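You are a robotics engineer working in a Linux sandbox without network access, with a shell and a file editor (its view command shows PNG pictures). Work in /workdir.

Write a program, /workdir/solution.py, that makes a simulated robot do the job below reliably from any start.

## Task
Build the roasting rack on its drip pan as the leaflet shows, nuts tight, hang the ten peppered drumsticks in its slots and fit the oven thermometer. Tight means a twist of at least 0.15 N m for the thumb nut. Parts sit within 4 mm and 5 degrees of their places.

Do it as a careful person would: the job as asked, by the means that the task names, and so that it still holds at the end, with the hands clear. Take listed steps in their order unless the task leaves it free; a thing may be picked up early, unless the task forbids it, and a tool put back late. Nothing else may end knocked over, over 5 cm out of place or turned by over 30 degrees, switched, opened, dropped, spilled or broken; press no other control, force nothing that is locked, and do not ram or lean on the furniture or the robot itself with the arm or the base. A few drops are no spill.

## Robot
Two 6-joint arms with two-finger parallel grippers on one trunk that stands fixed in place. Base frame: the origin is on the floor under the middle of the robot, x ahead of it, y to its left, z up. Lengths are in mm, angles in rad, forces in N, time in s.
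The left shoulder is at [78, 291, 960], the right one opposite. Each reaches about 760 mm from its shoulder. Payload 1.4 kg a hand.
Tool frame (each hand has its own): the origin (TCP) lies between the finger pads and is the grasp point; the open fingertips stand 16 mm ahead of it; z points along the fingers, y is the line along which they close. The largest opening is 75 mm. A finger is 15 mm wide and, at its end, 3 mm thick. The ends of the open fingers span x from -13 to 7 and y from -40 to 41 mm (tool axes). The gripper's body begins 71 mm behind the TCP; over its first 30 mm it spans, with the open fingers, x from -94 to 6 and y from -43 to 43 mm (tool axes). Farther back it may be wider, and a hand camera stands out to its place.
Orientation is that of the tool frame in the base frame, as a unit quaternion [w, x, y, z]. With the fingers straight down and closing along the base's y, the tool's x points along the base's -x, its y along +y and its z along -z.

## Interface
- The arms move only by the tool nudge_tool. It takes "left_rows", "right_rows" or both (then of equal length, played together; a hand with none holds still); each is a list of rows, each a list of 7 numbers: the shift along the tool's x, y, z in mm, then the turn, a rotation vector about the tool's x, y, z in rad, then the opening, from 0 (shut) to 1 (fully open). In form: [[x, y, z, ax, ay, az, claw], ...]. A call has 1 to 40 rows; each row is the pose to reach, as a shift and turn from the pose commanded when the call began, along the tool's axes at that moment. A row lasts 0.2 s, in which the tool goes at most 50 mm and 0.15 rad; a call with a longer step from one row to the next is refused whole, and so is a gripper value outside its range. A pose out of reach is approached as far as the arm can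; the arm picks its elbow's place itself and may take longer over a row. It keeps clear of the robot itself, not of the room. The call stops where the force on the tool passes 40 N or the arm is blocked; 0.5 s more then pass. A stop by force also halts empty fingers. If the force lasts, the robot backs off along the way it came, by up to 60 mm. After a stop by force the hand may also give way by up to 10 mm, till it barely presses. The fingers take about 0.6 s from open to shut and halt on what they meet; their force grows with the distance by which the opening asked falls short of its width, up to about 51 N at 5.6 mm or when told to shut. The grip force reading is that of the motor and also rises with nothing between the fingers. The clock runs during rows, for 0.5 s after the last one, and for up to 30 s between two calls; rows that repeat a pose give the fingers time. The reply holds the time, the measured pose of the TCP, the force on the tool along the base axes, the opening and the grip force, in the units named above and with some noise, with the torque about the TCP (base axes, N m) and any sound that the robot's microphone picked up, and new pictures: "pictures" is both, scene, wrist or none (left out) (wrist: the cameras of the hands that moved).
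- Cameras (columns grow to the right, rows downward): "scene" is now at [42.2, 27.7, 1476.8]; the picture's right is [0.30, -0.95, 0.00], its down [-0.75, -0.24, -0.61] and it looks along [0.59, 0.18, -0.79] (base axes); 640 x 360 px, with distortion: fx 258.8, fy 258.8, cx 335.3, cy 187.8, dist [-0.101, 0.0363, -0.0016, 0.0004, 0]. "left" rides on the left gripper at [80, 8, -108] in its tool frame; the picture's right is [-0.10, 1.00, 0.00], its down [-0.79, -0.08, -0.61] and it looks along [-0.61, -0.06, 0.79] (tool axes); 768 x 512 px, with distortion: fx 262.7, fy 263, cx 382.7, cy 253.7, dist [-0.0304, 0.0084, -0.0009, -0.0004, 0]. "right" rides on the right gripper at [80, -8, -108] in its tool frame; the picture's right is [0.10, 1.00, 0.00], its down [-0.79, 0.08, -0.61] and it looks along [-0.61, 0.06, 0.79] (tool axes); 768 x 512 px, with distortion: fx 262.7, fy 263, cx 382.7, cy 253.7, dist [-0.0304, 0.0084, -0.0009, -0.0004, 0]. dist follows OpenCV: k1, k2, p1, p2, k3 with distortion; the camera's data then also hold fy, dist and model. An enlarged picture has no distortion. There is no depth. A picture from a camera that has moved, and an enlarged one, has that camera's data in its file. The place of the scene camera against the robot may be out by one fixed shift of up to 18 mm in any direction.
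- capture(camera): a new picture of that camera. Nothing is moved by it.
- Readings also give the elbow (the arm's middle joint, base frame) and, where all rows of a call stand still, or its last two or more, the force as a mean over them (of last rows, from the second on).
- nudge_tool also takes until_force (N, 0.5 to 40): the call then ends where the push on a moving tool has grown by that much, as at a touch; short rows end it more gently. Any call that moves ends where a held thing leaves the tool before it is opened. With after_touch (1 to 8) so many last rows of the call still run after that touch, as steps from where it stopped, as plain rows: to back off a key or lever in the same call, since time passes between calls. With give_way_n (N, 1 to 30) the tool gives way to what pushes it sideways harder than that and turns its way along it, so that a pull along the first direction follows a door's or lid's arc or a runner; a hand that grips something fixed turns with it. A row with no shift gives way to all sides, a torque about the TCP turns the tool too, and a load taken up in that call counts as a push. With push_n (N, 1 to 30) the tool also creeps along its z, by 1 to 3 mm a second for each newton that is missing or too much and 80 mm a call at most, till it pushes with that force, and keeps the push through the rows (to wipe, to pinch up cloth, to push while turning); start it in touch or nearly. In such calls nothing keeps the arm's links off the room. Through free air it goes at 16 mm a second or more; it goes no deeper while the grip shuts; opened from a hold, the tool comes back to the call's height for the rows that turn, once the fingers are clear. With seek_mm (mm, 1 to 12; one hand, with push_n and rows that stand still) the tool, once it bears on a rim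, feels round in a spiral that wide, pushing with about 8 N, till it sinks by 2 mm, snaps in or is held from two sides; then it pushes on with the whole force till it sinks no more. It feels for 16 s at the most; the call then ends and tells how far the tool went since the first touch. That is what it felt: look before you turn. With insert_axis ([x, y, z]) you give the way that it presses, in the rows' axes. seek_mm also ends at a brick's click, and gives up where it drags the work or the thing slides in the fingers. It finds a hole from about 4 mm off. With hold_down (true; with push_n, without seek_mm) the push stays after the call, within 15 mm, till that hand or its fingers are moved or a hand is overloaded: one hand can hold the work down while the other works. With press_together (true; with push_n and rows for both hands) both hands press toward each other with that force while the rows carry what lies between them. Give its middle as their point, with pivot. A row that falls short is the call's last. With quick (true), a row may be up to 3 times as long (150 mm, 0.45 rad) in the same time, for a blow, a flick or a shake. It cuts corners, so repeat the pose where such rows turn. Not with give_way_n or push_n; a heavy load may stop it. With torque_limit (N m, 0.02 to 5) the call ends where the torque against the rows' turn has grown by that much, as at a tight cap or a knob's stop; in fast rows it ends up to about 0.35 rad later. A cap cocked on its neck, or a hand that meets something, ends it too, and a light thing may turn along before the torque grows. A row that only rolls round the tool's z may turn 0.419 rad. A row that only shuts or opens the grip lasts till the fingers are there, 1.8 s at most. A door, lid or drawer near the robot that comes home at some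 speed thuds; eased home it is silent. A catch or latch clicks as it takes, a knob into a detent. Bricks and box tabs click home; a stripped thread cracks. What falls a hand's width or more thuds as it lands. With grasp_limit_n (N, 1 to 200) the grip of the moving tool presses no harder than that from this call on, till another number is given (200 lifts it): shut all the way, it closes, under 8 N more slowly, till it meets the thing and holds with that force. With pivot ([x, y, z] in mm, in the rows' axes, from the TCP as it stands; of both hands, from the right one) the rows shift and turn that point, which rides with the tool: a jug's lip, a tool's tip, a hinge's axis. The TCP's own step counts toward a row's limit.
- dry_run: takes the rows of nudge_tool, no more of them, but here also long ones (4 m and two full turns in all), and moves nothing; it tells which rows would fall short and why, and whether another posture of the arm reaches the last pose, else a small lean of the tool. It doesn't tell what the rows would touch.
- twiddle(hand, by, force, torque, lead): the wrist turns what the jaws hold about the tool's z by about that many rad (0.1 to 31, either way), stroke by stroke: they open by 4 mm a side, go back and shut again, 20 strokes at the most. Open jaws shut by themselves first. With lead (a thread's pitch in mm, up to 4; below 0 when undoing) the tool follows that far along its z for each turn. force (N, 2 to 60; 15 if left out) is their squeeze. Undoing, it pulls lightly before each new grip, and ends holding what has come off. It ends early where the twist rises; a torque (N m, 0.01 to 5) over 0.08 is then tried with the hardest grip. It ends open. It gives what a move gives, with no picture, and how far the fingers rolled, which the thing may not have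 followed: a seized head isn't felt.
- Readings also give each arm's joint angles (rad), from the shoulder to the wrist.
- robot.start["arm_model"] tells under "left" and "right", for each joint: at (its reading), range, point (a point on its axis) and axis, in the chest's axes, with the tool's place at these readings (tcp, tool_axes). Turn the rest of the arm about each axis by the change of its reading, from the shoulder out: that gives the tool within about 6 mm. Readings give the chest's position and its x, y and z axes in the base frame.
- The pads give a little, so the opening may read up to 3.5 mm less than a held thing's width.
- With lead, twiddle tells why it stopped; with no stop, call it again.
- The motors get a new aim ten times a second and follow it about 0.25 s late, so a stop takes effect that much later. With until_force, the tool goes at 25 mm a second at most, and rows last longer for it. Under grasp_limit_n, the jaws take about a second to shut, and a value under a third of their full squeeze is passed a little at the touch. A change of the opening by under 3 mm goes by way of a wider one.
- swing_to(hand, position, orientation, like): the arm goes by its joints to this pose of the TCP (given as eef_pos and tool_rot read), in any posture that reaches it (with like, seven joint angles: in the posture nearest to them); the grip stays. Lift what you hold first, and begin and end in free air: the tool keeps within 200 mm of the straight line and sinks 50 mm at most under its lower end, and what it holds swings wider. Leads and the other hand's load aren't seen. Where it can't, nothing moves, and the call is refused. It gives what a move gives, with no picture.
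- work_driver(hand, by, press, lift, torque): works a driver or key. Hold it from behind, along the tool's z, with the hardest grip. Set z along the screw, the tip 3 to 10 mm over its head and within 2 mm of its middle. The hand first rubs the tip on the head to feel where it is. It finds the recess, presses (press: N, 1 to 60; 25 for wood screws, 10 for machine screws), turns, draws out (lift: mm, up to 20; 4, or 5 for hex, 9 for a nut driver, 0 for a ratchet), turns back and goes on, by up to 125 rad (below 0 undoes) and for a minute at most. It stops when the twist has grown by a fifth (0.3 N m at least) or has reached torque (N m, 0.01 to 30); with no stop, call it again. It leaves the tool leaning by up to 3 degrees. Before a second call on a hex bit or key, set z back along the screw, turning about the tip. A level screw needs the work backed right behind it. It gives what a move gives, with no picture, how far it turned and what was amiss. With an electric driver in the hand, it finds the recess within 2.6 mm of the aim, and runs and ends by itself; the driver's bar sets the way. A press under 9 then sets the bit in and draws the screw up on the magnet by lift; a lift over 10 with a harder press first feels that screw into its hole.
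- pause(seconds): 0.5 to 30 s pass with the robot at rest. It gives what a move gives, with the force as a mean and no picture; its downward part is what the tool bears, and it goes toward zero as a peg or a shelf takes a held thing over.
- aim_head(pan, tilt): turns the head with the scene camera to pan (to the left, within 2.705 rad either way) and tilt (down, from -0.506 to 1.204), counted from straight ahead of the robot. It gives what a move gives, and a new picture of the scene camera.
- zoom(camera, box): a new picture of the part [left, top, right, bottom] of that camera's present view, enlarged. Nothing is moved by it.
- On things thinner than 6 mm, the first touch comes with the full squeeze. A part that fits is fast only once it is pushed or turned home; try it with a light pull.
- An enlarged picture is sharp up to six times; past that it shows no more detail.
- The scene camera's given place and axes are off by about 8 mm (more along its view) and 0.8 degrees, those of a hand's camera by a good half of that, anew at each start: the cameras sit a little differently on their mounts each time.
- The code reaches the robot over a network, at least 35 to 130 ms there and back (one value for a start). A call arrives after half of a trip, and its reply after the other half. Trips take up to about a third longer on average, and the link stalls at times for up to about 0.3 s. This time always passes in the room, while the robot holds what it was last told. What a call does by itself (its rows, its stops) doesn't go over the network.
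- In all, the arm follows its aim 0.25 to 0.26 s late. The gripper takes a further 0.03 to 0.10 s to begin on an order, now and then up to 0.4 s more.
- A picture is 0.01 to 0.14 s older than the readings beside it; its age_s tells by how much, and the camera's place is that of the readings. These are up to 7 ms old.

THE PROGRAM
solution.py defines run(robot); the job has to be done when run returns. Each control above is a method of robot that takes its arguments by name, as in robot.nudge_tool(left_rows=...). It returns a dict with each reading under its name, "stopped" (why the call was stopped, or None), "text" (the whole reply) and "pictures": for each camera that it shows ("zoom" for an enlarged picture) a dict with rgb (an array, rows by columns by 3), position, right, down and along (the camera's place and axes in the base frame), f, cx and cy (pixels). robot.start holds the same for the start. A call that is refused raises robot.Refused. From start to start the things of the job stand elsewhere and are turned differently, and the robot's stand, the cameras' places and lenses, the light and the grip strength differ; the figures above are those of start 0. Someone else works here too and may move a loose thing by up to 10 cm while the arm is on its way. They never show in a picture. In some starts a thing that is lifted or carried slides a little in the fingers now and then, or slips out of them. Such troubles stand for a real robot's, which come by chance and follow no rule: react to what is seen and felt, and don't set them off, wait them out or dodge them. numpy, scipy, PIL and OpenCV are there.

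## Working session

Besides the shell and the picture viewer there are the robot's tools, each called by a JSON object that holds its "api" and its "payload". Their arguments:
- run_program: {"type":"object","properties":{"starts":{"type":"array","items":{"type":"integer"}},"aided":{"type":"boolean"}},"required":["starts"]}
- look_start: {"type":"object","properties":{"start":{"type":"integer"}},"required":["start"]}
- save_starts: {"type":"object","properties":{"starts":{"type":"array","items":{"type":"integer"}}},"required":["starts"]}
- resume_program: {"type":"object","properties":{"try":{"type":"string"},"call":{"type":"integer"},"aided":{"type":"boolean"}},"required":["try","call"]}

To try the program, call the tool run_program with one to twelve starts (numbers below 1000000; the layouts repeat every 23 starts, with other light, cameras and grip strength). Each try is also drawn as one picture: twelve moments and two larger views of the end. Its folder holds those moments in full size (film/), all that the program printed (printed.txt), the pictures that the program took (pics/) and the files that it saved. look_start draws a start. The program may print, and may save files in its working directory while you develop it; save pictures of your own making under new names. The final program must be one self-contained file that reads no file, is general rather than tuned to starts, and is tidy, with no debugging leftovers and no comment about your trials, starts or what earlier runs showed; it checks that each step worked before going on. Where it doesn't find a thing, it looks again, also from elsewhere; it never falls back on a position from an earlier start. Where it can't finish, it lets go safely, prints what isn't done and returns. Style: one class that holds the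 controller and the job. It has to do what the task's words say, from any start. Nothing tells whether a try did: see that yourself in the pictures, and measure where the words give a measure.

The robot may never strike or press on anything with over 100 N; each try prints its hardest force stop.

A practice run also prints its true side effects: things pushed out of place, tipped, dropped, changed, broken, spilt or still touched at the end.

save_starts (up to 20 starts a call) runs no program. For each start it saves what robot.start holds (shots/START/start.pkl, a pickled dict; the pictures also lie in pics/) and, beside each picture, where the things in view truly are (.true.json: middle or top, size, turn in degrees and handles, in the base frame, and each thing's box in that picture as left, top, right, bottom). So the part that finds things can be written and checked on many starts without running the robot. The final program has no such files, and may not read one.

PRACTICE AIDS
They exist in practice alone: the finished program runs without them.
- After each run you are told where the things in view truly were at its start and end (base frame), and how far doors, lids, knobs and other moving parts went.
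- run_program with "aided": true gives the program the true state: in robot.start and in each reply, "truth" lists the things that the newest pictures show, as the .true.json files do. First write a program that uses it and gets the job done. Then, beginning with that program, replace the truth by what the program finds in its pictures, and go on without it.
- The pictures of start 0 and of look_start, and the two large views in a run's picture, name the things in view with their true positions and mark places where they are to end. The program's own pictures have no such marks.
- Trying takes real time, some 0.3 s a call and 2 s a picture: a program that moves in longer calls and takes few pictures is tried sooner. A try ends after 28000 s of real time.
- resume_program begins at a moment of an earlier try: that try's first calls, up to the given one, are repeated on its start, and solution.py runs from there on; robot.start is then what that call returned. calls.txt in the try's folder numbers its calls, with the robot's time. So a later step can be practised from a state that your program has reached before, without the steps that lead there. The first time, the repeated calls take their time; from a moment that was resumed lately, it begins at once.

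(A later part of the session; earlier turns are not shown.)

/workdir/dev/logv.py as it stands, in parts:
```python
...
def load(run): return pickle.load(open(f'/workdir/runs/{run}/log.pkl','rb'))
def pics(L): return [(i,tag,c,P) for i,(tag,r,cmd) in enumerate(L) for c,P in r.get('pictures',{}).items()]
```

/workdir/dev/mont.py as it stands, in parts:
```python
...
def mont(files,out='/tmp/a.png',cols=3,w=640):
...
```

```bash
cd /workdir; ls; ls dev runs; cat dev/lib.py
```

```text
dev
pics
runs
shots
solution.py
start0
dev:
ba.py
ctl.py
e1.py
e2.py
e3.py
kin.py
lib.py
loc0.py
logv.py
mk.sh
mont.py
t1.py
t2.py
t3.py
t4.py
t5.py
t6.py
t7.py
vis0.py

runs:
002_start1
003_start0
004_start0
005_start0
005_start1
006_start0
006_start1
006_start2
006_start3
import numpy as np, pickle, time, cv2
from scipy.spatial.transform import Rotation as Rot
np.set_printoptions(precision=2,suppress=True,linewidth=170)
def rv(v): return cv2.Rodrigues(np.asarray(v,float))[0]
def logR(R): return Rot.from_matrix(R).as_rotvec()
def R_of(q): return Rot.from_quat([q[1],q[2],q[3],q[0]]).as_matrix()
def q_of(R):
    x,y,z,w=Rot.from_matrix(R).as_quat(); return [float(w),float(x),float(y),float(z)]
def Rx(a): c,s=np.cos(a),np.sin(a); return np.array([[1,0,0],[0,c,-s],[0,s,c]])
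def Ry(a): c,s=np.cos(a),np.sin(a); return np.array([[c,0,s],[0,1,0],[-s,0,c]])
def Rz(a): c,s=np.cos(a),np.sin(a); return np.array([[c,-s,0],[s,c,0],[0,0,1]])
D=np.pi/180
SG={'left':-1,'right':1}
BASE={'left':np.array([60,300,960.]),'right':np.array([60,-300,960.])}
LO=np.array([-2.583,-1.535,0.035,-1.535,-1.535,-2.059]); HI=np.array([2.583,2.059,3.054,1.535,1.535,2.059])
TOOL=np.array([44,0,166.3])
def canon(h,q):
    s=SG[h]; return np.array([s*q[0],q[1],q[3],q[4],s*(q[5]-np.pi/2),s*q[6]])
def native(h,c):
    s=SG[h]; return [float(v) for v in (s*c[0],c[1],0,c[2],c[3],s*c[4]+np.pi/2,s*c[5])]
def fk(h,c,full=False):
    R1=Rz(c[0]); p1=BASE[h]; p2=p1+R1@[20,0,0]
    R2=R1@Ry(c[1]); p3=p2+R2@[0,0,264]
    R3=R2@Ry(c[2]); p4=p3+R3@[-60,0,245]
    R4=R3@Ry(c[3]); p5=p4+R4@[0,0,74]
    R5=R4@Rx(c[4]); R6=R5@Rz(c[5]); p=p5+R6@TOOL
    if full: return p,R6,np.array([p1,p2,p3,p4,p5,p5]),np.array([[0,0,1],R1[:,1],R1[:,1],R1[:,1],R4[:,0],R5[:,2]])
    return p,R6
L2=np.hypot(60,245); A2=np.arctan2(60,245)
def ik(h,p,R):
    W=np.asarray(p,float)-R@TOOL-BASE[h]
    t=np.arctan2(W[1],W[0]); M=Rz(-t)@R
    psi=-np.arcsin(np.clip(M[1,2],-1,1)); phi=np.arctan2(M[0,2],M[2,2])%(2*np.pi)
    rho=np.arctan2(M[1,0],M[1,1])
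    if phi>1.75*np.pi: phi-=2*np.pi
    r=np.hypot(W[0],W[1])-20-74*np.sin(phi); z=W[2]-74*np.cos(phi)
    ce=(r*r+z*z-264**2-L2**2)/(2*264*L2)
    if abs(ce)>1: return None
    e=np.arccos(ce)
    c2=np.arctan2(r,z)-np.arctan2(L2*np.sin(e),264+L2*ce); c3=e+A2
    return np.array([t,c2,c3,phi-c2-c3,psi,rho])
def margin(c):
    if c is None: return -9
    return float(min((c-LO).min(),(HI-c).min(),c[2]-A2-0.15))
def orient(yaw=0,tilt=0,az=None):
    """fingers down, camera towards base -x turned by yaw; then tips leaned by tilt towards azimuth az"""
    R=Rz(yaw)@np.diag([-1.,1,-1])
    if az is None: az=yaw
    return rv(np.array([np.sin(az),-np.cos(az),0])*tilt)@R
```

```bash
cd /workdir/dev; cat ctl.py; cat vis0.py; cat loc0.py; cat t6.py; cat logv.py mont.py mk.sh
```

```text
from PIL import Image
class Ctl:
    def __init__(s,robot):
        s.r=robot; s.log=[]; s.take(robot.start,'start')
        s.cmd={h:(s.pos(h),s.rot(h)) for h in SG}; s.claw={h:1.0 for h in SG}
    def take(s,r,tag):
        if 'left_eef_pos' in r: s.st=r
        s.log.append((tag,{k:v for k,v in r.items()},dict(getattr(s,'cmd',{})))); return r
    def pos(s,h): return np.array(s.st[h+'_eef_pos'])
    def rot(s,h): return R_of(s.st[h+'_tool_rot'])
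    def q(s,h): return canon(h,s.st[h+'_joint angles'])
    def notes(s,r):
        return [l for l in r['text'].split('\n') if not any(l.startswith(k) for k in ('t:','left_','right_','chest','head','left joints allow','right joints allow'))]
    def rows(s,h,poses,claw=None,**kw):
        p0,R0=s.cmd[h]
        if claw is not None: s.claw[h]=claw
        rows=[[float(v) for v in (*(R0.T@(p-p0)),*logR(R0.T@R),s.claw[h])] for p,R in poses]
        r=s.r.nudge_tool(**{h+'_rows':rows},**kw)
        s.cmd[h]=poses[-1]; s.take(r,'nudge '+h)
        n=s.notes(r)
        if r['stopped'] or n: print('  !',r['stopped'],n)
        return r
    def line(s,h,p,R=None,step=40,astep=0.12,hold=0,**kw):
        p0,R0=s.cmd[h]; p=np.array(p,float); R=R0 if R is None else R
        w=logR(R0.T@R); n=int(max(1,np.ceil(np.linalg.norm(p-p0)/step),np.ceil(np.linalg.norm(w)/astep)))
        P=[(p0+(p-p0)*i/n,R0@rv(w*i/n)) for i in range(1,n+1)]; P+=[P[-1]]*hold
        for i in range(0,len(P),40): r=s.rows(h,P[i:i+40],**kw)
        return r
    def rep(s,h,tag=''):
        p,R=s.cmd[h]; c=ik(h,p,R)
        print(tag,h,'t',s.st['t'],'cmd',p,'err',s.pos(h)-p,'rot',logR(s.rot(h)@R.T)/D,'dq',None if c is None else (s.q(h)-c)*1000,'F',s.st[h+'_ft_force'],'w',s.st[h+'_gripper_width'])
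    def cap(s,c,tag=''):
        r=s.r.capture(camera=c); s.take(r,'cap '+c+' '+tag); return r['pictures'][c]
    def zoom(s,c,box,tag=''):
        r=s.r.zoom(camera=c,box=[int(b) for b in box]); s.take(r,'zoom '+c+' '+tag); return r['pictures']['zoom']
    def save(s): pickle.dump(s.log,open('log.pkl','wb'))
    def campose(s,h):
        p,R=s.pos(h),s.rot(h); return p+R@s.mount[h][0], R@s.mount[h][1]
    def init_cams(s):
        s.mount={}; s.K={}
        for c in ('scene','left','right'):
            P=s.r.start['pictures'][c]; s.K[c]=(P['f'],P['fy'],P['cx'],P['cy'],np.array(P['dist']),P['rgb'].shape)
            A=np.array([P['right'],P['down'],P['along']]).T
            if c=='scene': s.scene=(np.array(P['position']),A)
            else: s.mount[c]=(s.rot(c).T@(P['position']-s.pos(c)),s.rot(c).T@A)
    def head(s,pan,tilt):
        r=s.take(s.r.aim_head(pan=pan,tilt=tilt),'head'); P=r['pictures']['scene']
        s.scene=(np.array(P['position']),np.array([P['right'],P['down'],P['along']]).T); return P
    def zoom_at(s,c,X,k,tag=''):
        p,A=s.scene if c=='scene' else s.campose(c); f,fy,cx,cy,d,sh=s.K[c]
        x=A.T@(np.array(X,float)-p); u,v=cv2.projectPoints(x[None],np.zeros(3),np.zeros(3),np.array([[f,0,cx],[0,fy,cy],[0,0,1]]),d)[0].ravel()
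        w,h=sh[1]/k/2,sh[0]/k/2; u=np.clip(u,w,sh[1]-w); v=np.clip(v,h,sh[0]-h)
        return s.zoom(c,[u-w,v-h,u+w,v+h],tag)
    def jmove(s,h,c1,**kw):
        c0=ik(h,*s.cmd[h]); c0=s.q(h) if c0 is None else c0
        n=1
        while True:
            P=[fk(h,c0+(c1-c0)*i/n) for i in range(n+1)]
            if all(np.linalg.norm(a[0]-b[0])<45 and np.linalg.norm(logR(a[1].T@b[1]))<0.14 for a,b in zip(P,P[1:])): break
            n+=1
        P=P[1:]
        while P:
            k=0
            while k<min(40,len(P)) and (k==0 or np.linalg.norm(logR(s.cmd[h][1].T@P[k][1]))<2.6): k+=1
            r=s.rows(h,P[:k],**kw); P=P[k:]
        return r
from lib import *
from logv import *
class View:
    def __init__(s,P):
        im=P['rgb']; s.f=P['f']; s.fy=P.get('fy',P['f']); s.c=np.array([P['cx'],P['cy']])
        if P.get('dist') is not None:
            K=np.array([[s.f,0,s.c[0]],[0,s.fy,s.c[1]],[0,0,1]]); K2=K.copy(); K2[1,1]=s.f
            im=cv2.undistort(im,K,np.array(P['dist']),None,K2)
        s.im=im; s.p=np.array(P['position'],float); s.A=Rot.from_matrix(np.array([P['right'],P['down'],P['along']]).T).as_matrix()
        s.p0,s.A0=s.p.copy(),s.A.copy()
    def pr(s,X):
        d=(np.asarray(X,float)-s.p)@s.A; return s.c+s.f*d[...,:2]/d[...,2:]
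    def ray(s,u):
        u=np.asarray(u,float); return np.concatenate([(u-s.c)/s.f,np.ones(u.shape[:-1]+(1,))],-1)@s.A.T
    def on(s,u,z):
        r=s.ray(u); return s.p+r*((z-s.p[2])/r[...,2:])
    def ortho(s,x0,x1,y0,y1,z,k):
        xs=np.arange(x1,x0,-1/k); ys=np.arange(y1,y0,-1/k)
        X=np.stack([*np.meshgrid(xs,ys,indexing='ij'),np.full((len(xs),len(ys)),z)],-1)
        u=s.pr(X).astype(np.float32); return cv2.remap(s.im,u[...,0],u[...,1],cv2.INTER_CUBIC)
def pnp(v,X,u):
    from scipy.optimize import least_squares
    p0,A0=v.p.copy(),v.A.copy()
    def f(x):
        v.p=p0+x[:3]; v.A=rv(x[3:])@A0; return (v.pr(X)-u).ravel()
    r=least_squares(f,np.zeros(6)); f(r.x); return r
def outline(P,z,step=3,closed=True,trim=1.0):
    P=np.asarray(P,float); X=[];T=[]
    for a,b in zip(P,np.roll(P,-1,0)) if closed else zip(P[:-1],P[1:]):
        l=np.linalg.norm(b-a); t=(b-a)/l; tr=min(trim,l/2)
        n=max(1,int((l-2*tr)/step)+1); s=np.linspace(tr,l-tr,n) if n>1 else np.array([l/2])
        X+=[[*(a+t*k),z] for k in s]; T+=[[*t,0]]*n
    return np.array(X),np.array(T)
def circle(c,r,z,n=16):
    a=np.arange(n)*2*np.pi/n
    return np.c_[c[0]+r*np.cos(a),c[1]+r*np.sin(a),np.full(n,z)],np.c_[-np.sin(a),np.cos(a),np.zeros(n)]
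def cat(*m): return np.vstack([a[0] for a in m]),np.vstack([a[1] for a in m])
def plate_model(z=0):
    side=[(-158,-70)]
    for k in range(-2,3):
        x=54*k; side+=[(x-13.5,-70),(x-9,-62),(x-9,-34),(x+9,-34),(x+9,-62),(x+13.5,-70)]
    side+=[(158,-70)]
    P=side+[(-x,-y) for x,y in side]
    return cat(outline(P,z),*[(lambda m:(m[0],-m[1]))(circle((a*143,b*45),4,z,10)) for a in (-1,1) for b in (-1,1)])
def search(v,X,T,rng,feat=None):
    u=v.pr(X); t=v.pr(X+T*0.5)-u; t/=np.linalg.norm(t,axis=1)[:,None]; n=np.c_[t[:,1],-t[:,0]]
    h,w=v.im.shape[:2]; ok=((X-v.p)@v.A[:,2]>20)&(u[:,0]>rng+2)&(u[:,0]<w-rng-3)&(u[:,1]>rng+2)&(u[:,1]<h-rng-3)
    u[~ok]=0
    o=np.arange(-rng-1,rng+1.01,0.5); im=cv2.GaussianBlur(v.im.astype(np.float32),(0,0),0.8)
    pr=0
    for k in (-1.5,0,1.5):
        G=(u[:,None]+o[None,:,None]*n[:,None]+k*t[:,None]).astype(np.float32); pr=pr+cv2.remap(im,G[...,0],G[...,1],cv2.INTER_LINEAR)/3
    g=np.linalg.norm(pr[:,2:]-pr[:,:-2],axis=2); oo=o[1:-1]
    k=np.argmax(g*np.exp(-0.5*(oo/rng)**2),1); k=np.clip(k,1,len(oo)-2); i=np.arange(len(k))
    a,b,c=g[i,k-1],g[i,k],g[i,k+1]; d=np.clip(0.5*(a-c)/np.minimum(a-2*b+c,-1e-6),-1,1)
    off=oo[k]+0.5*d; ok&=(b>4)&(np.abs(off)<rng-0.5)
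    return u+n*off[:,None],n,ok
def fit(views,model,rngs=(12,6,3,2),sig=(15,4*D),free=None,x0=(),verbose=True):
    """views share one pose; model(params)->(X,T)"""
    from scipy.optimize import least_squares
    x=np.r_[np.zeros(6),x0]; p0,A0=views[0].p.copy(),views[0].A.copy()
    def setp(x):
        for v in views: v.p=p0+x[:3]; v.A=rv(x[3:6])@A0
    for rng in rngs:
        setp(x); X,T=model(x[6:]); S=[search(v,X,T,int(np.ceil(rng*max(1,v.f/263)**0.7))) for v in views]
        def f(x):
            setp(x); X,T=model(x[6:])
            return np.concatenate([((v.pr(X[ok])-u[ok])*n[ok]).sum(1)/max(1,v.f/263)**0.7 for v,(u,n,ok) in zip(views,S)]+[x[:3]/sig[0]*0.3,x[3:6]/sig[1]*0.3])
        r=least_squares(f,x,loss='cauchy',f_scale=max(0.3,rng/6),x_scale='jac'); x=r.x
    setp(x)
    if verbose: print('n',len(r.fun),'med',np.median(np.abs(r.fun)).round(3),'in',(np.abs(r.fun)<0.6).mean().round(2),'dp',views[0].p-views[0].p0,'dr',logR(views[0].A@views[0].A0.T)/D,x[6:])
    return x[6:]
def draw(v,X,k=1,col=(0,255,0),im=None):
    im=cv2.resize(v.im,None,fx=k,fy=k,interpolation=cv2.INTER_CUBIC) if im is None else im
    X=X[(X-v.p)@v.A[:,2]>20]
    for u in (v.pr(X)+0.5)*k-0.5:
        if np.abs(u).max()<5000: cv2.circle(im,(int(round(u[0]*8)),int(round(u[1]*8))),6,col,-1,cv2.LINE_AA,3)
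    return im
def grid(im,x1,y1,k,step=10,ox=0,oy=0):
    im=im.copy()
    for i in range(0,im.shape[0],int(step*k)):
        im[i,::4]=(0,255,0); cv2.putText(im,'%g'%(x1-i/k-ox),(0,i-2),0,0.4,(0,255,255))
    for j in range(0,im.shape[1],int(step*k)):
        im[::4,j]=(0,255,0); cv2.putText(im,'%g'%(y1-j/k-oy),(j+2,12),0,0.4,(0,255,255))
    return im
def sq(c,a,z,n=5):
    s=np.linspace(-0.75,0.75,n); X=[];T=[]
    for t in np.array([[1,0],[0,1],[-1,0],[0,-1.]]):
        o=np.array([t[1],-t[0]]); X+=[[*(np.array(c)+a*(o+k*t)),z] for k in s]; T+=[[*t,0]]*n
    return np.array(X),np.array(T)
def rrect(x0,x1,y0,y1,r,z,nx=40,ny=24):
    X=[];T=[]
    for k in np.linspace(x0+r,x1-r,nx): X+=[[k,y0,z],[k,y1,z]]; T+=[[1,0,0],[-1,0,0]]
    for k in np.linspace(y0+r,y1-r,ny): X+=[[x1,k,z],[x0,k,z]]; T+=[[0,1,0],[0,-1,0]]
    for (cx,cy),a0 in [((x1-r,y1-r),0),((x0+r,y1-r),90),((x0+r,y0+r),180),((x1-r,y0+r),270)]:
        for a in (a0+np.array([15,30,45,60,75]))*D: X+=[[cx+r*np.cos(a),cy+r*np.sin(a),z]]; T+=[[-np.sin(a),np.cos(a),0]]
    return np.array(X,float),np.array(T,float)
from vis0 import *
def redness(im):
    f=cv2.GaussianBlur(im.astype(np.float32),(0,0),0.8)+6
    return (f[...,0]-f[...,1])/(f[...,0]+f[...,1])
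PM=plate_model(764.2)
def world(pan,cp):
    o=np.array([pan[0],pan[1],0]); cp=cp-o
    X,T=rrect(-170,170,-440,441,18,749.3,25,60); N=np.c_[T[:,1],-T[:,0],0*T[:,0]]
    X[((cp-X)*N).sum(1)>0,2]=742
    keep=~((X[:,1]>290)&(X[:,0]>-160))&~((np.abs(X[:,1])<100))
    mat=(X[keep],T[keep],np.ones(keep.sum()))
    X,T=rrect(-167.1,165.9,-92.5,92.5,12,768.8,30,16); N=np.c_[T[:,1],-T[:,0],0*T[:,0]]
    keep=((cp-X)*N).sum(1)<20
    pan_=(X[keep],T[keep],np.where(np.abs(X[keep,1])>85,-1,0))
    X,T=PM; X=X+[0,365,0]; pl=(X[::2],T[::2],-np.ones(len(X[::2])))
    X,T=cat(*[sq((a*143-0.6,b*45),10.6,779.1) for a in (-1,1) for b in (-1,1)],*[sq((x,y),6,900,3) for x in (-35,30) for y in (-335,-400)])
    M=[mat,pan_,pl,(X,T,np.zeros(len(X)))]
    return np.vstack([m[0] for m in M])+o,np.vstack([m[1] for m in M]),np.concatenate([m[2] for m in M])
FING=np.array([[140,512],[140,330],[280,220],[320,220],[325,350],[445,350],[435,205],[480,205],[620,330],[620,512]])
def visible(v,X,h):
    u=v.pr(X); F=FING if h=='left' else FING*[-1,1]+[2*383,0]
    m=np.zeros(v.im.shape[:2],np.uint8); cv2.fillPoly(m,[F.astype(np.int32)],1)
    ok=((X-v.p)@v.A[:,2]>30)&(u[:,0]>30)&(u[:,0]<738)&(u[:,1]>15)&(u[:,1]<490)
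    ok[ok]=m[u[ok,1].astype(int),u[ok,0].astype(int)]==0
    return ok
def coarse(v,X,T,S,tcp):
    r=cv2.GaussianBlur(np.clip(redness(v.im),0.05,0.28),(0,0),3); gy,gx=np.gradient(r)
    k=S!=0; X,T,S=X[k],T[k],S[k]
    u=v.pr(X); n=v.pr(X+np.c_[-T[:,1],T[:,0],0*S]*0.5)-u; t=v.pr(X+T*0.5)-u; m=np.c_[t[:,1],-t[:,0]]; m*=(np.sign((m*n).sum(1))/np.linalg.norm(m,axis=1)*S)[:,None]
    g=np.arange(-7,7.1,1)*D; W=np.stack(np.meshgrid(g,g,g),-1).reshape(-1,3); RR=Rot.from_rotvec(W).as_matrix()
    best=None
    piv=v.p
    d=np.einsum('nj,kjl->knl',X-piv,RR@v.A); U=np.round(v.c+v.f*d[...,:2]/d[...,2:]).astype(int)
    x=np.clip(U[...,0],0,767); y=np.clip(U[...,1],0,511)
    sc=np.clip(gx[y,x]*m[:,0]+gy[y,x]*m[:,1],-0.005,0.012).sum(1); i=sc.argmax(); v.A=RR[i]@v.A
def locate(P,h,pan,verbose=False):
    v=View(P); X,T,S=world(pan,v.p); k=visible(v,X,h); coarse(v,X[k],T[k],S[k],None)
    for rr in [(8,5,3),(3,2,2)]:
        X,T,S=world(pan,v.p); k=visible(v,X,h); X,T=X[k],T[k]
        fit([v],lambda p:(X,T),rr,sig=(30,8*D),verbose=False)
    u,n,ok=search(v,X,T,3); e=((v.pr(X)-u)*n).sum(1); good=ok&(np.abs(e)<0.7)
    v.X=X; v.good=good
    Jm=[]
    for i in range(6):
        p,A=v.p,v.A; dd=np.eye(6)[i]*1e-3; u0=v.pr(X); v.p=p+dd[:3]; v.A=rv(dd[3:]*D)@A; Jm.append(((v.pr(X)-u0)*n).sum(1)[good]/1e-3); v.p,v.A=p,A
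    Jm=np.array(Jm).T; v.H=Jm.T@Jm; v.sd=np.sqrt(np.diag(np.linalg.inv(Jm.T@Jm+1e-6*np.eye(6))))
    return v
if __name__=='__main__':
    out={}
    for s in range(4):
        L=load(f'006_start{s}'); P=np.array([t['centre'] for t in L[0][1]['truth'] if t['name']=='slotted plate'][0]); pan=P+[0,-365,-27]
        rows=[]; ims=[]
        for i,tag,c,Pc in pics(L):
            if not tag.startswith('cap'): continue
            st=L[i-1][1]; v=locate(Pc,c,pan)
            rows.append(dict(h=c,tag=tag,q=canon(c,st[c+'_joint angles']),p=np.array(st[c+'_eef_pos']),R=R_of(st[c+'_tool_rot']),cp0=v.p0,A0=v.A0,cp=v.p,A=v.A,n=v.good.sum(),frac=v.good.mean(),sd=v.sd,H=v.H,qprev=canon(c,L[i-3][1].get(c+'_joint angles',L[i-2][1].get(c+'_joint angles',st[c+'_joint angles'])))))
            if s==0 and 'cal' in tag and len(ims)<44: ims.append(draw(v,v.X[~v.good],1,(255,0,255),draw(v,v.X[v.good])))
        out[s]=rows
        if s==0: mont(ims[::5],'/tmp/a.png',3,640)
    pickle.dump(out,open('/tmp/cal.pkl','wb'))
    for r in out[0][:48]:
        R=r['A']@r['A0'].T; tcp=r['cp']+R@(r['p']-r['cp0'])
        print(r['tag'][4:],r['q'].round(1),r['n'],'%.2f'%r['frac'],'tcp',(tcp-r['p']).round(1),'rot(tool)',(r['R'].T@logR(R)/D).round(1),'sd %.1f'%r['sd'][:3].max())
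from lib import *
from scipy.optimize import least_squares
out=pickle.load(open('/tmp/cal.pkl','rb'))
def grav(h,q):
    p,R,P,A=fk(h,q,True)
    ms=[(1.47,(P[1]+P[2])/2,1),(0.98,(P[2]+P[3])/2,2),(0.47,(P[3]+P[4])/2,3),(0.4,P[4]+R[:,2]*20,4),(0.5,P[4]+R@[5,0,85],5)]
    return np.array([sum(np.cross((c-P[j])/1000,[0,0,-9.81*m])@A[j] for m,c,k in ms if k>=j) for j in range(6)])
for s,rows in out.items():
  for h in SG:
    R_=[r for r in rows if r['h']==h and r['n']>70 and r['frac']>0.55]
    G=[grav(h,r['q']) for r in R_]; Lw=[np.linalg.cholesky(np.linalg.inv(np.linalg.inv(r['H']+1e-6*np.eye(6))+np.diag([.3,.3,.3,.1,.1,.1])**2)).T for r in R_]
    Q=[ik(h,r['p'],r['R']) for r in R_]; Q=[r['q'] if q is None else q for q,r in zip(Q,R_)]
    mp=np.mean([r['R'].T@(r['cp0']-r['p']) for r in R_],0); mR=Rot.from_matrix([r['R'].T@r['A0'] for r in R_]).mean().as_matrix()
    Q=[ik(h,r['cp0']-r['A0']@mR.T@mp,r['A0']@mR.T) for r in R_]
    for mode in (0,1,2):
        def err(x):
            E=[]
            for r,g,q in zip(R_,G,Q):
                p,R=fk(h,q+x[:6]*D+(mode>0)*x[12:18]*g*D+(mode>1)*x[18:24]*np.tanh(g/0.1)*D)
                p=p+(mode>1)*x[24:27]
                E.append(np.r_[p+R@(mp+x[6:9])-r['cp'],logR(R@rv(x[9:12]*D)@mR@r['A'].T)/D])
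            return np.array(E)
        f=lambda x:np.r_[np.concatenate([l@e for l,e in zip(Lw,err(x))]),x/np.r_[[3]*6,[3]*3,[1]*3,[1]*12,[3]*3]*0.5]
        r=least_squares(f,np.zeros(27),loss='soft_l1'); x=r.x; E=err(x)
        print(s,h,len(R_),'cost %.0f'%r.cost,'med',np.median(np.abs(E),0),'dq',x[:6].round(1),'cam',x[6:12].round(1),*(['k',x[13:17]] if mode else []),*(['b',x[19:24].round(1),x[24:].round(1)] if mode>1 else []))
import pickle,sys
sys.path.insert(0,'/workdir/dev')
from mont import mont
def load(run): return pickle.load(open(f'/workdir/runs/{run}/log.pkl','rb'))
def pics(L): return [(i,tag,c,P) for i,(tag,r,cmd) in enumerate(L) for c,P in r.get('pictures',{}).items()]
import sys,glob
from PIL import Image, ImageDraw
def mont(files,out='/tmp/a.png',cols=3,w=640):
    ims=[Image.open(f).convert('RGB') if isinstance(f,str) else Image.fromarray(f) for f in files]
    h=max(int(im.height*w/im.width) for im in ims)
    M=Image.new('RGB',(cols*w,h*((len(ims)+cols-1)//cols)))
    for i,im in enumerate(ims):
        im=im.resize((w,int(im.height*w/im.width)),Image.LANCZOS)
        ImageDraw.Draw(im).text((3,3),files[i].split('/')[-1] if isinstance(files[i],str) else str(i),fill=(0,255,0))
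        M.paste(im,((i%cols)*w,(i//cols)*h))
    M.save(out)
if __name__=='__main__':
    mont(sys.argv[3:],cols=int(sys.argv[1]),w=int(sys.argv[2]))
#!/bin/bash
cd /workdir/dev; cat "$@" > ../solution.py; date
```

View /workdir/start0/pics/000_scene.png

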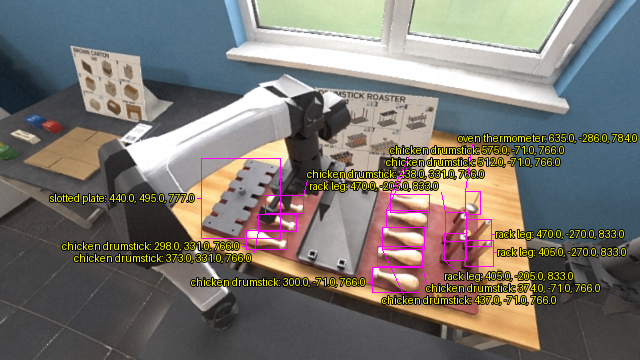

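```bash
cd /workdir/dev; python -c "
from logv import *
for run in ['003_start0','004_start0','005_start0','005_start1']:
    try: L=load(run)
    except Exception as e: print(run,e); continue
    print(run,[(i,tag) for i,tag,c,P in pics(L)])
"; ls ../runs/003_start0 ../runs/003_start0/pics ../pics
```

```text
003_start0 [Errno 2] No such file or directory: '/workdir/runs/003_start0/log.pkl'
004_start0 [(0, 'start'), (0, 'start'), (0, 'start'), (2, 'cap left '), (4, 'cap left '), (6, 'cap left '), (8, 'cap left '), (10, 'cap left '), (12, 'cap left '), (14, 'cap left '), (16, 'cap left '), (69, 'cap right '), (71, 'cap right '), (73, 'cap right '), (75, 'cap right '), (77, 'cap right '), (79, 'cap right ')]
005_start0 [(0, 'start'), (0, 'start'), (0, 'start'), (2, 'cap left '), (3, 'zoom left plate end'), (4, 'zoom left plate hole'), (5, 'zoom left boss'), (7, 'cap left '), (8, 'zoom left slot'), (9, 'zoom left boss'), (11, 'cap left '), (12, 'zoom left drum'), (13, 'zoom left slot side'), (15, 'cap left '), (16, 'zoom left socket'), (17, 'zoom left sockets'), (20, 'head'), (21, 'zoom scene pan'), (22, 'zoom scene near'), (23, 'zoom scene far'), (24, 'zoom scene legs'), (25, 'zoom scene th'), (26, 'zoom scene plate'), (27, 'zoom scene plate'), (28, 'zoom scene plate'), (29, 'zoom scene plate'), (31, 'cap right '), (32, 'zoom right stud'), (33, 'zoom right holder'), (34, 'zoom right nut'), (35, 'zoom right nut'), (37, 'cap right '), (38, 'zoom right th'), (40, 'head'), (42, 'zoom scene gripper'), (44, 'zoom scene gripper'), (46, 'zoom scene gripper'), (48, 'zoom scene gripper'), (50, 'zoom right fingers'), (52, 'zoom right fingers'), (54, 'zoom right fingers')]
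005_start1 [(0, 'start'), (0, 'start'), (0, 'start'), (2, 'cap left '), (3, 'zoom left plate end'), (4, 'zoom left plate hole'), (5, 'zoom left boss'), (7, 'cap left '), (8, 'zoom left slot'), (9, 'zoom left boss'), (11, 'cap left '), (12, 'zoom left drum'), (13, 'zoom left slot side'), (15, 'cap left '), (16, 'zoom left socket'), (17, 'zoom left sockets'), (20, 'head'), (21, 'zoom scene pan'), (22, 'zoom scene near'), (23, 'zoom scene far'), (24, 'zoom scene legs'), (25, 'zoom scene th'), (26, 'zoom scene plate'), (27, 'zoom scene plate'), (28, 'zoom scene plate'), (29, 'zoom scene plate'), (31, 'cap right '), (32, 'zoom right stud'), (33, 'zoom right holder'), (34, 'zoom right nut'), (35, 'zoom right nut'), (37, 'cap right '), (38, 'zoom right th'), (40, 'head'), (42, 'zoom scene gripper'), (44, 'zoom scene gripper'), (46, 'zoom scene gripper'), (48, 'zoom scene gripper'), (50, 'zoom right fingers'), (52, 'zoom right fingers'), (54, 'zoom right fingers')]
../pics:

../runs/003_start0:
calls.txt
film
film.png
l1.png
l2.png
l3.png
l4.png
leaf.png
legs.png
pan.png
pics
plate.png
printed.txt
solution.py

../runs/003_start0/pics:
000_left.json
000_left.png
000_right.json
000_right.png
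000_scene.json
000_scene.png
002_scene.json
002_scene.png
003_zoom.json
003_zoom.png
004_zoom.json
004_zoom.png
005_zoom.json
005_zoom.png
006_zoom.json
006_zoom.png
007_zoom.json
007_zoom.png
008_zoom.json
008_zoom.png
009_zoom.json
009_zoom.png
010_zoom.json
010_zoom.png
```

```bash
cd /workdir/dev; python -c "
from logv import *
L=load('005_start1'); P={i:P['rgb'] for i,tag,c,P in pics(L)}
mont([P[i] for i in (5,9,12,16,32,34,35,38,31)],'/tmp/a.png',3,640)
"
```

```text
(no output)
```

View /tmp/a.png

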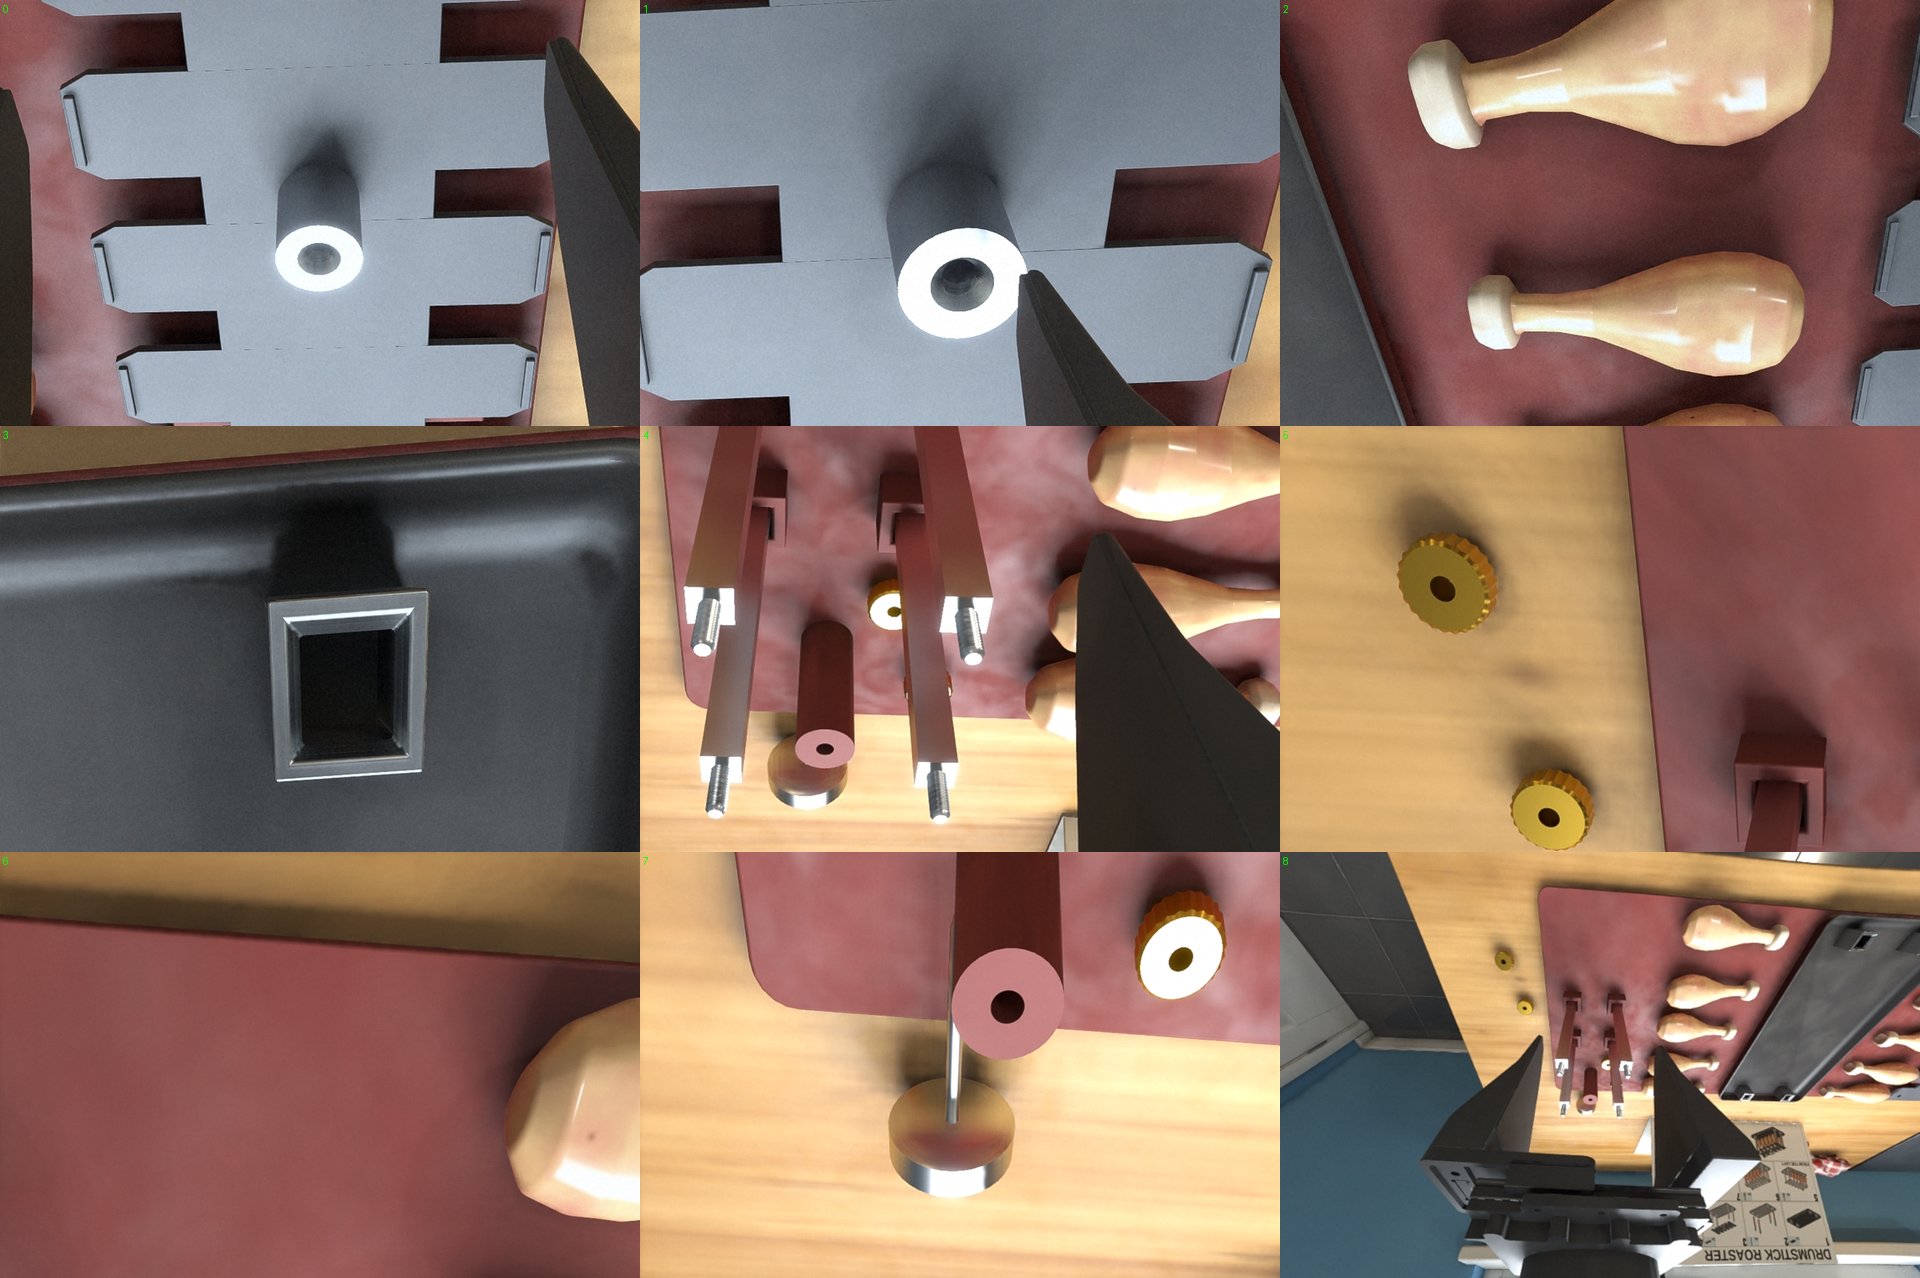

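View /workdir/runs/003_start0/leaf.png

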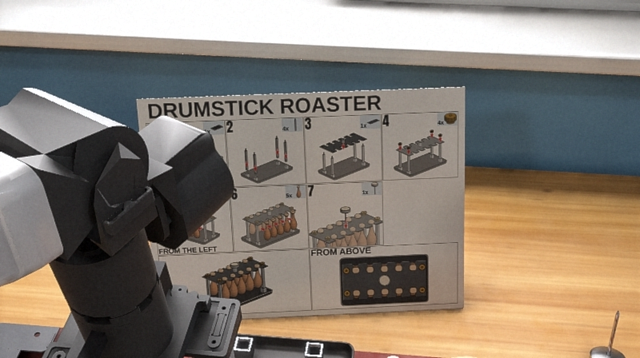

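```bash
cd /workdir/dev; python -c "
from logv import *
L=load('005_start1'); P={i:P['rgb'] for i,tag,c,P in pics(L)}
L2=load('006_start0'); import numpy as np
A=[P_['rgb'] for i,tag,c,P_ in pics(L2) if c=='right']; M=np.percentile(np.array(A),70,axis=0).astype(np.uint8)
mont([P[50],P[52],P[54],(255*(M/255.)**0.6).astype(np.uint8)],'/tmp/a.png',2,768)
for i,tag,c,p in pics(L):
    if i in (37,50,52): print(i,{k:v for k,v in p.items() if k!='rgb'})
print(L[49][1]['text'])
"; cat ../runs/006_start0/calls.txt | head -5 | cut -c1-300
```

```text
37 {'position': array([ 422.7, -357.1, 1020.1]), 'right': array([-0.0839,  0.9947, -0.0601]), 'down': array([0.383 , 0.0879, 0.9196]), 'along': array([ 0.92  ,  0.0542, -0.3883]), 'f': 262.7, 'cx': 382.7, 'cy': 253.7, 'fy': 263.0, 'dist': array([-0.0304,  0.0084, -0.0009, -0.0004,  0.    ]), 'model': 'radial', 'age_s': 0.041}
50 {'position': array([ 331.2, -231.2, 1112.6]), 'right': array([-0.3482, -0.0334, -0.9368]), 'down': array([-0.791 ,  0.5467,  0.2746]), 'along': array([ 0.503 ,  0.8367, -0.2167]), 'f': 647.8, 'cx': 376.5, 'cy': 273.6, 'age_s': 0.03}
52 {'position': array([ 331.2, -231.2, 1112.5]), 'right': array([-0.3484, -0.0332, -0.9367]), 'down': array([-0.7909,  0.5466,  0.2749]), 'along': array([ 0.503 ,  0.8367, -0.2167]), 'f': 647.8, 'cx': 376.5, 'cy': 273.6, 'age_s': 0.036}
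t: 35.0
left_eef_pos: [150.6, 621.8, 981.8]
left_tool_rot: [0.002, -0.57, 0.822, 0.006]
left_ft_force: [-1.4, -4.4, -1.8]
left_mean force: [-1.38, -4.09, -1.75]
left_wrist_torque: [0.08, 0.03, -0.07]
left_gripper_width: 74.9
left_grip_force: 0.1
left_joint angles: [-1.285, 0.405, 0.0, 1.326, 1.398, 1.576, -0.072]
left_elbow: [94.9, 418.9, 1203.0]
right_eef_pos: [400.0, -119.1, 1082.7]
right_tool_rot: [-0.501, 0.625, -0.528, 0.282]
right_ft_force: [0.7, -0.8, -0.3]
right_mean force: [0.9, -0.07, 0.85]
right_wrist_torque: [0.07, 0.0, 0.01]
right_gripper_width: 74.9
right_grip_force: 0.1
right_joint angles: [0.749, -0.356, 0.0, 2.3, -0.002, 1.939, -1.243]
right_elbow: [7.2, -349.1, 1206.8]
right joints allow a turn about the tool's z of: [3.316, -0.698]
chest position: [0.1, -0.0, 959.9]
chest axes: [[1.0, 0.0, 0.0], [0.0, 1.0, 0.0], [0.0, 0.0, 1.0]]
head pan, tilt: [-0.202, 0.902]
1 0.8 s nudge_tool
2 2.7 s nudge_tool
3 5.5 s nudge_tool
4 5.5 s capture
5 9.2 s nudge_tool
```

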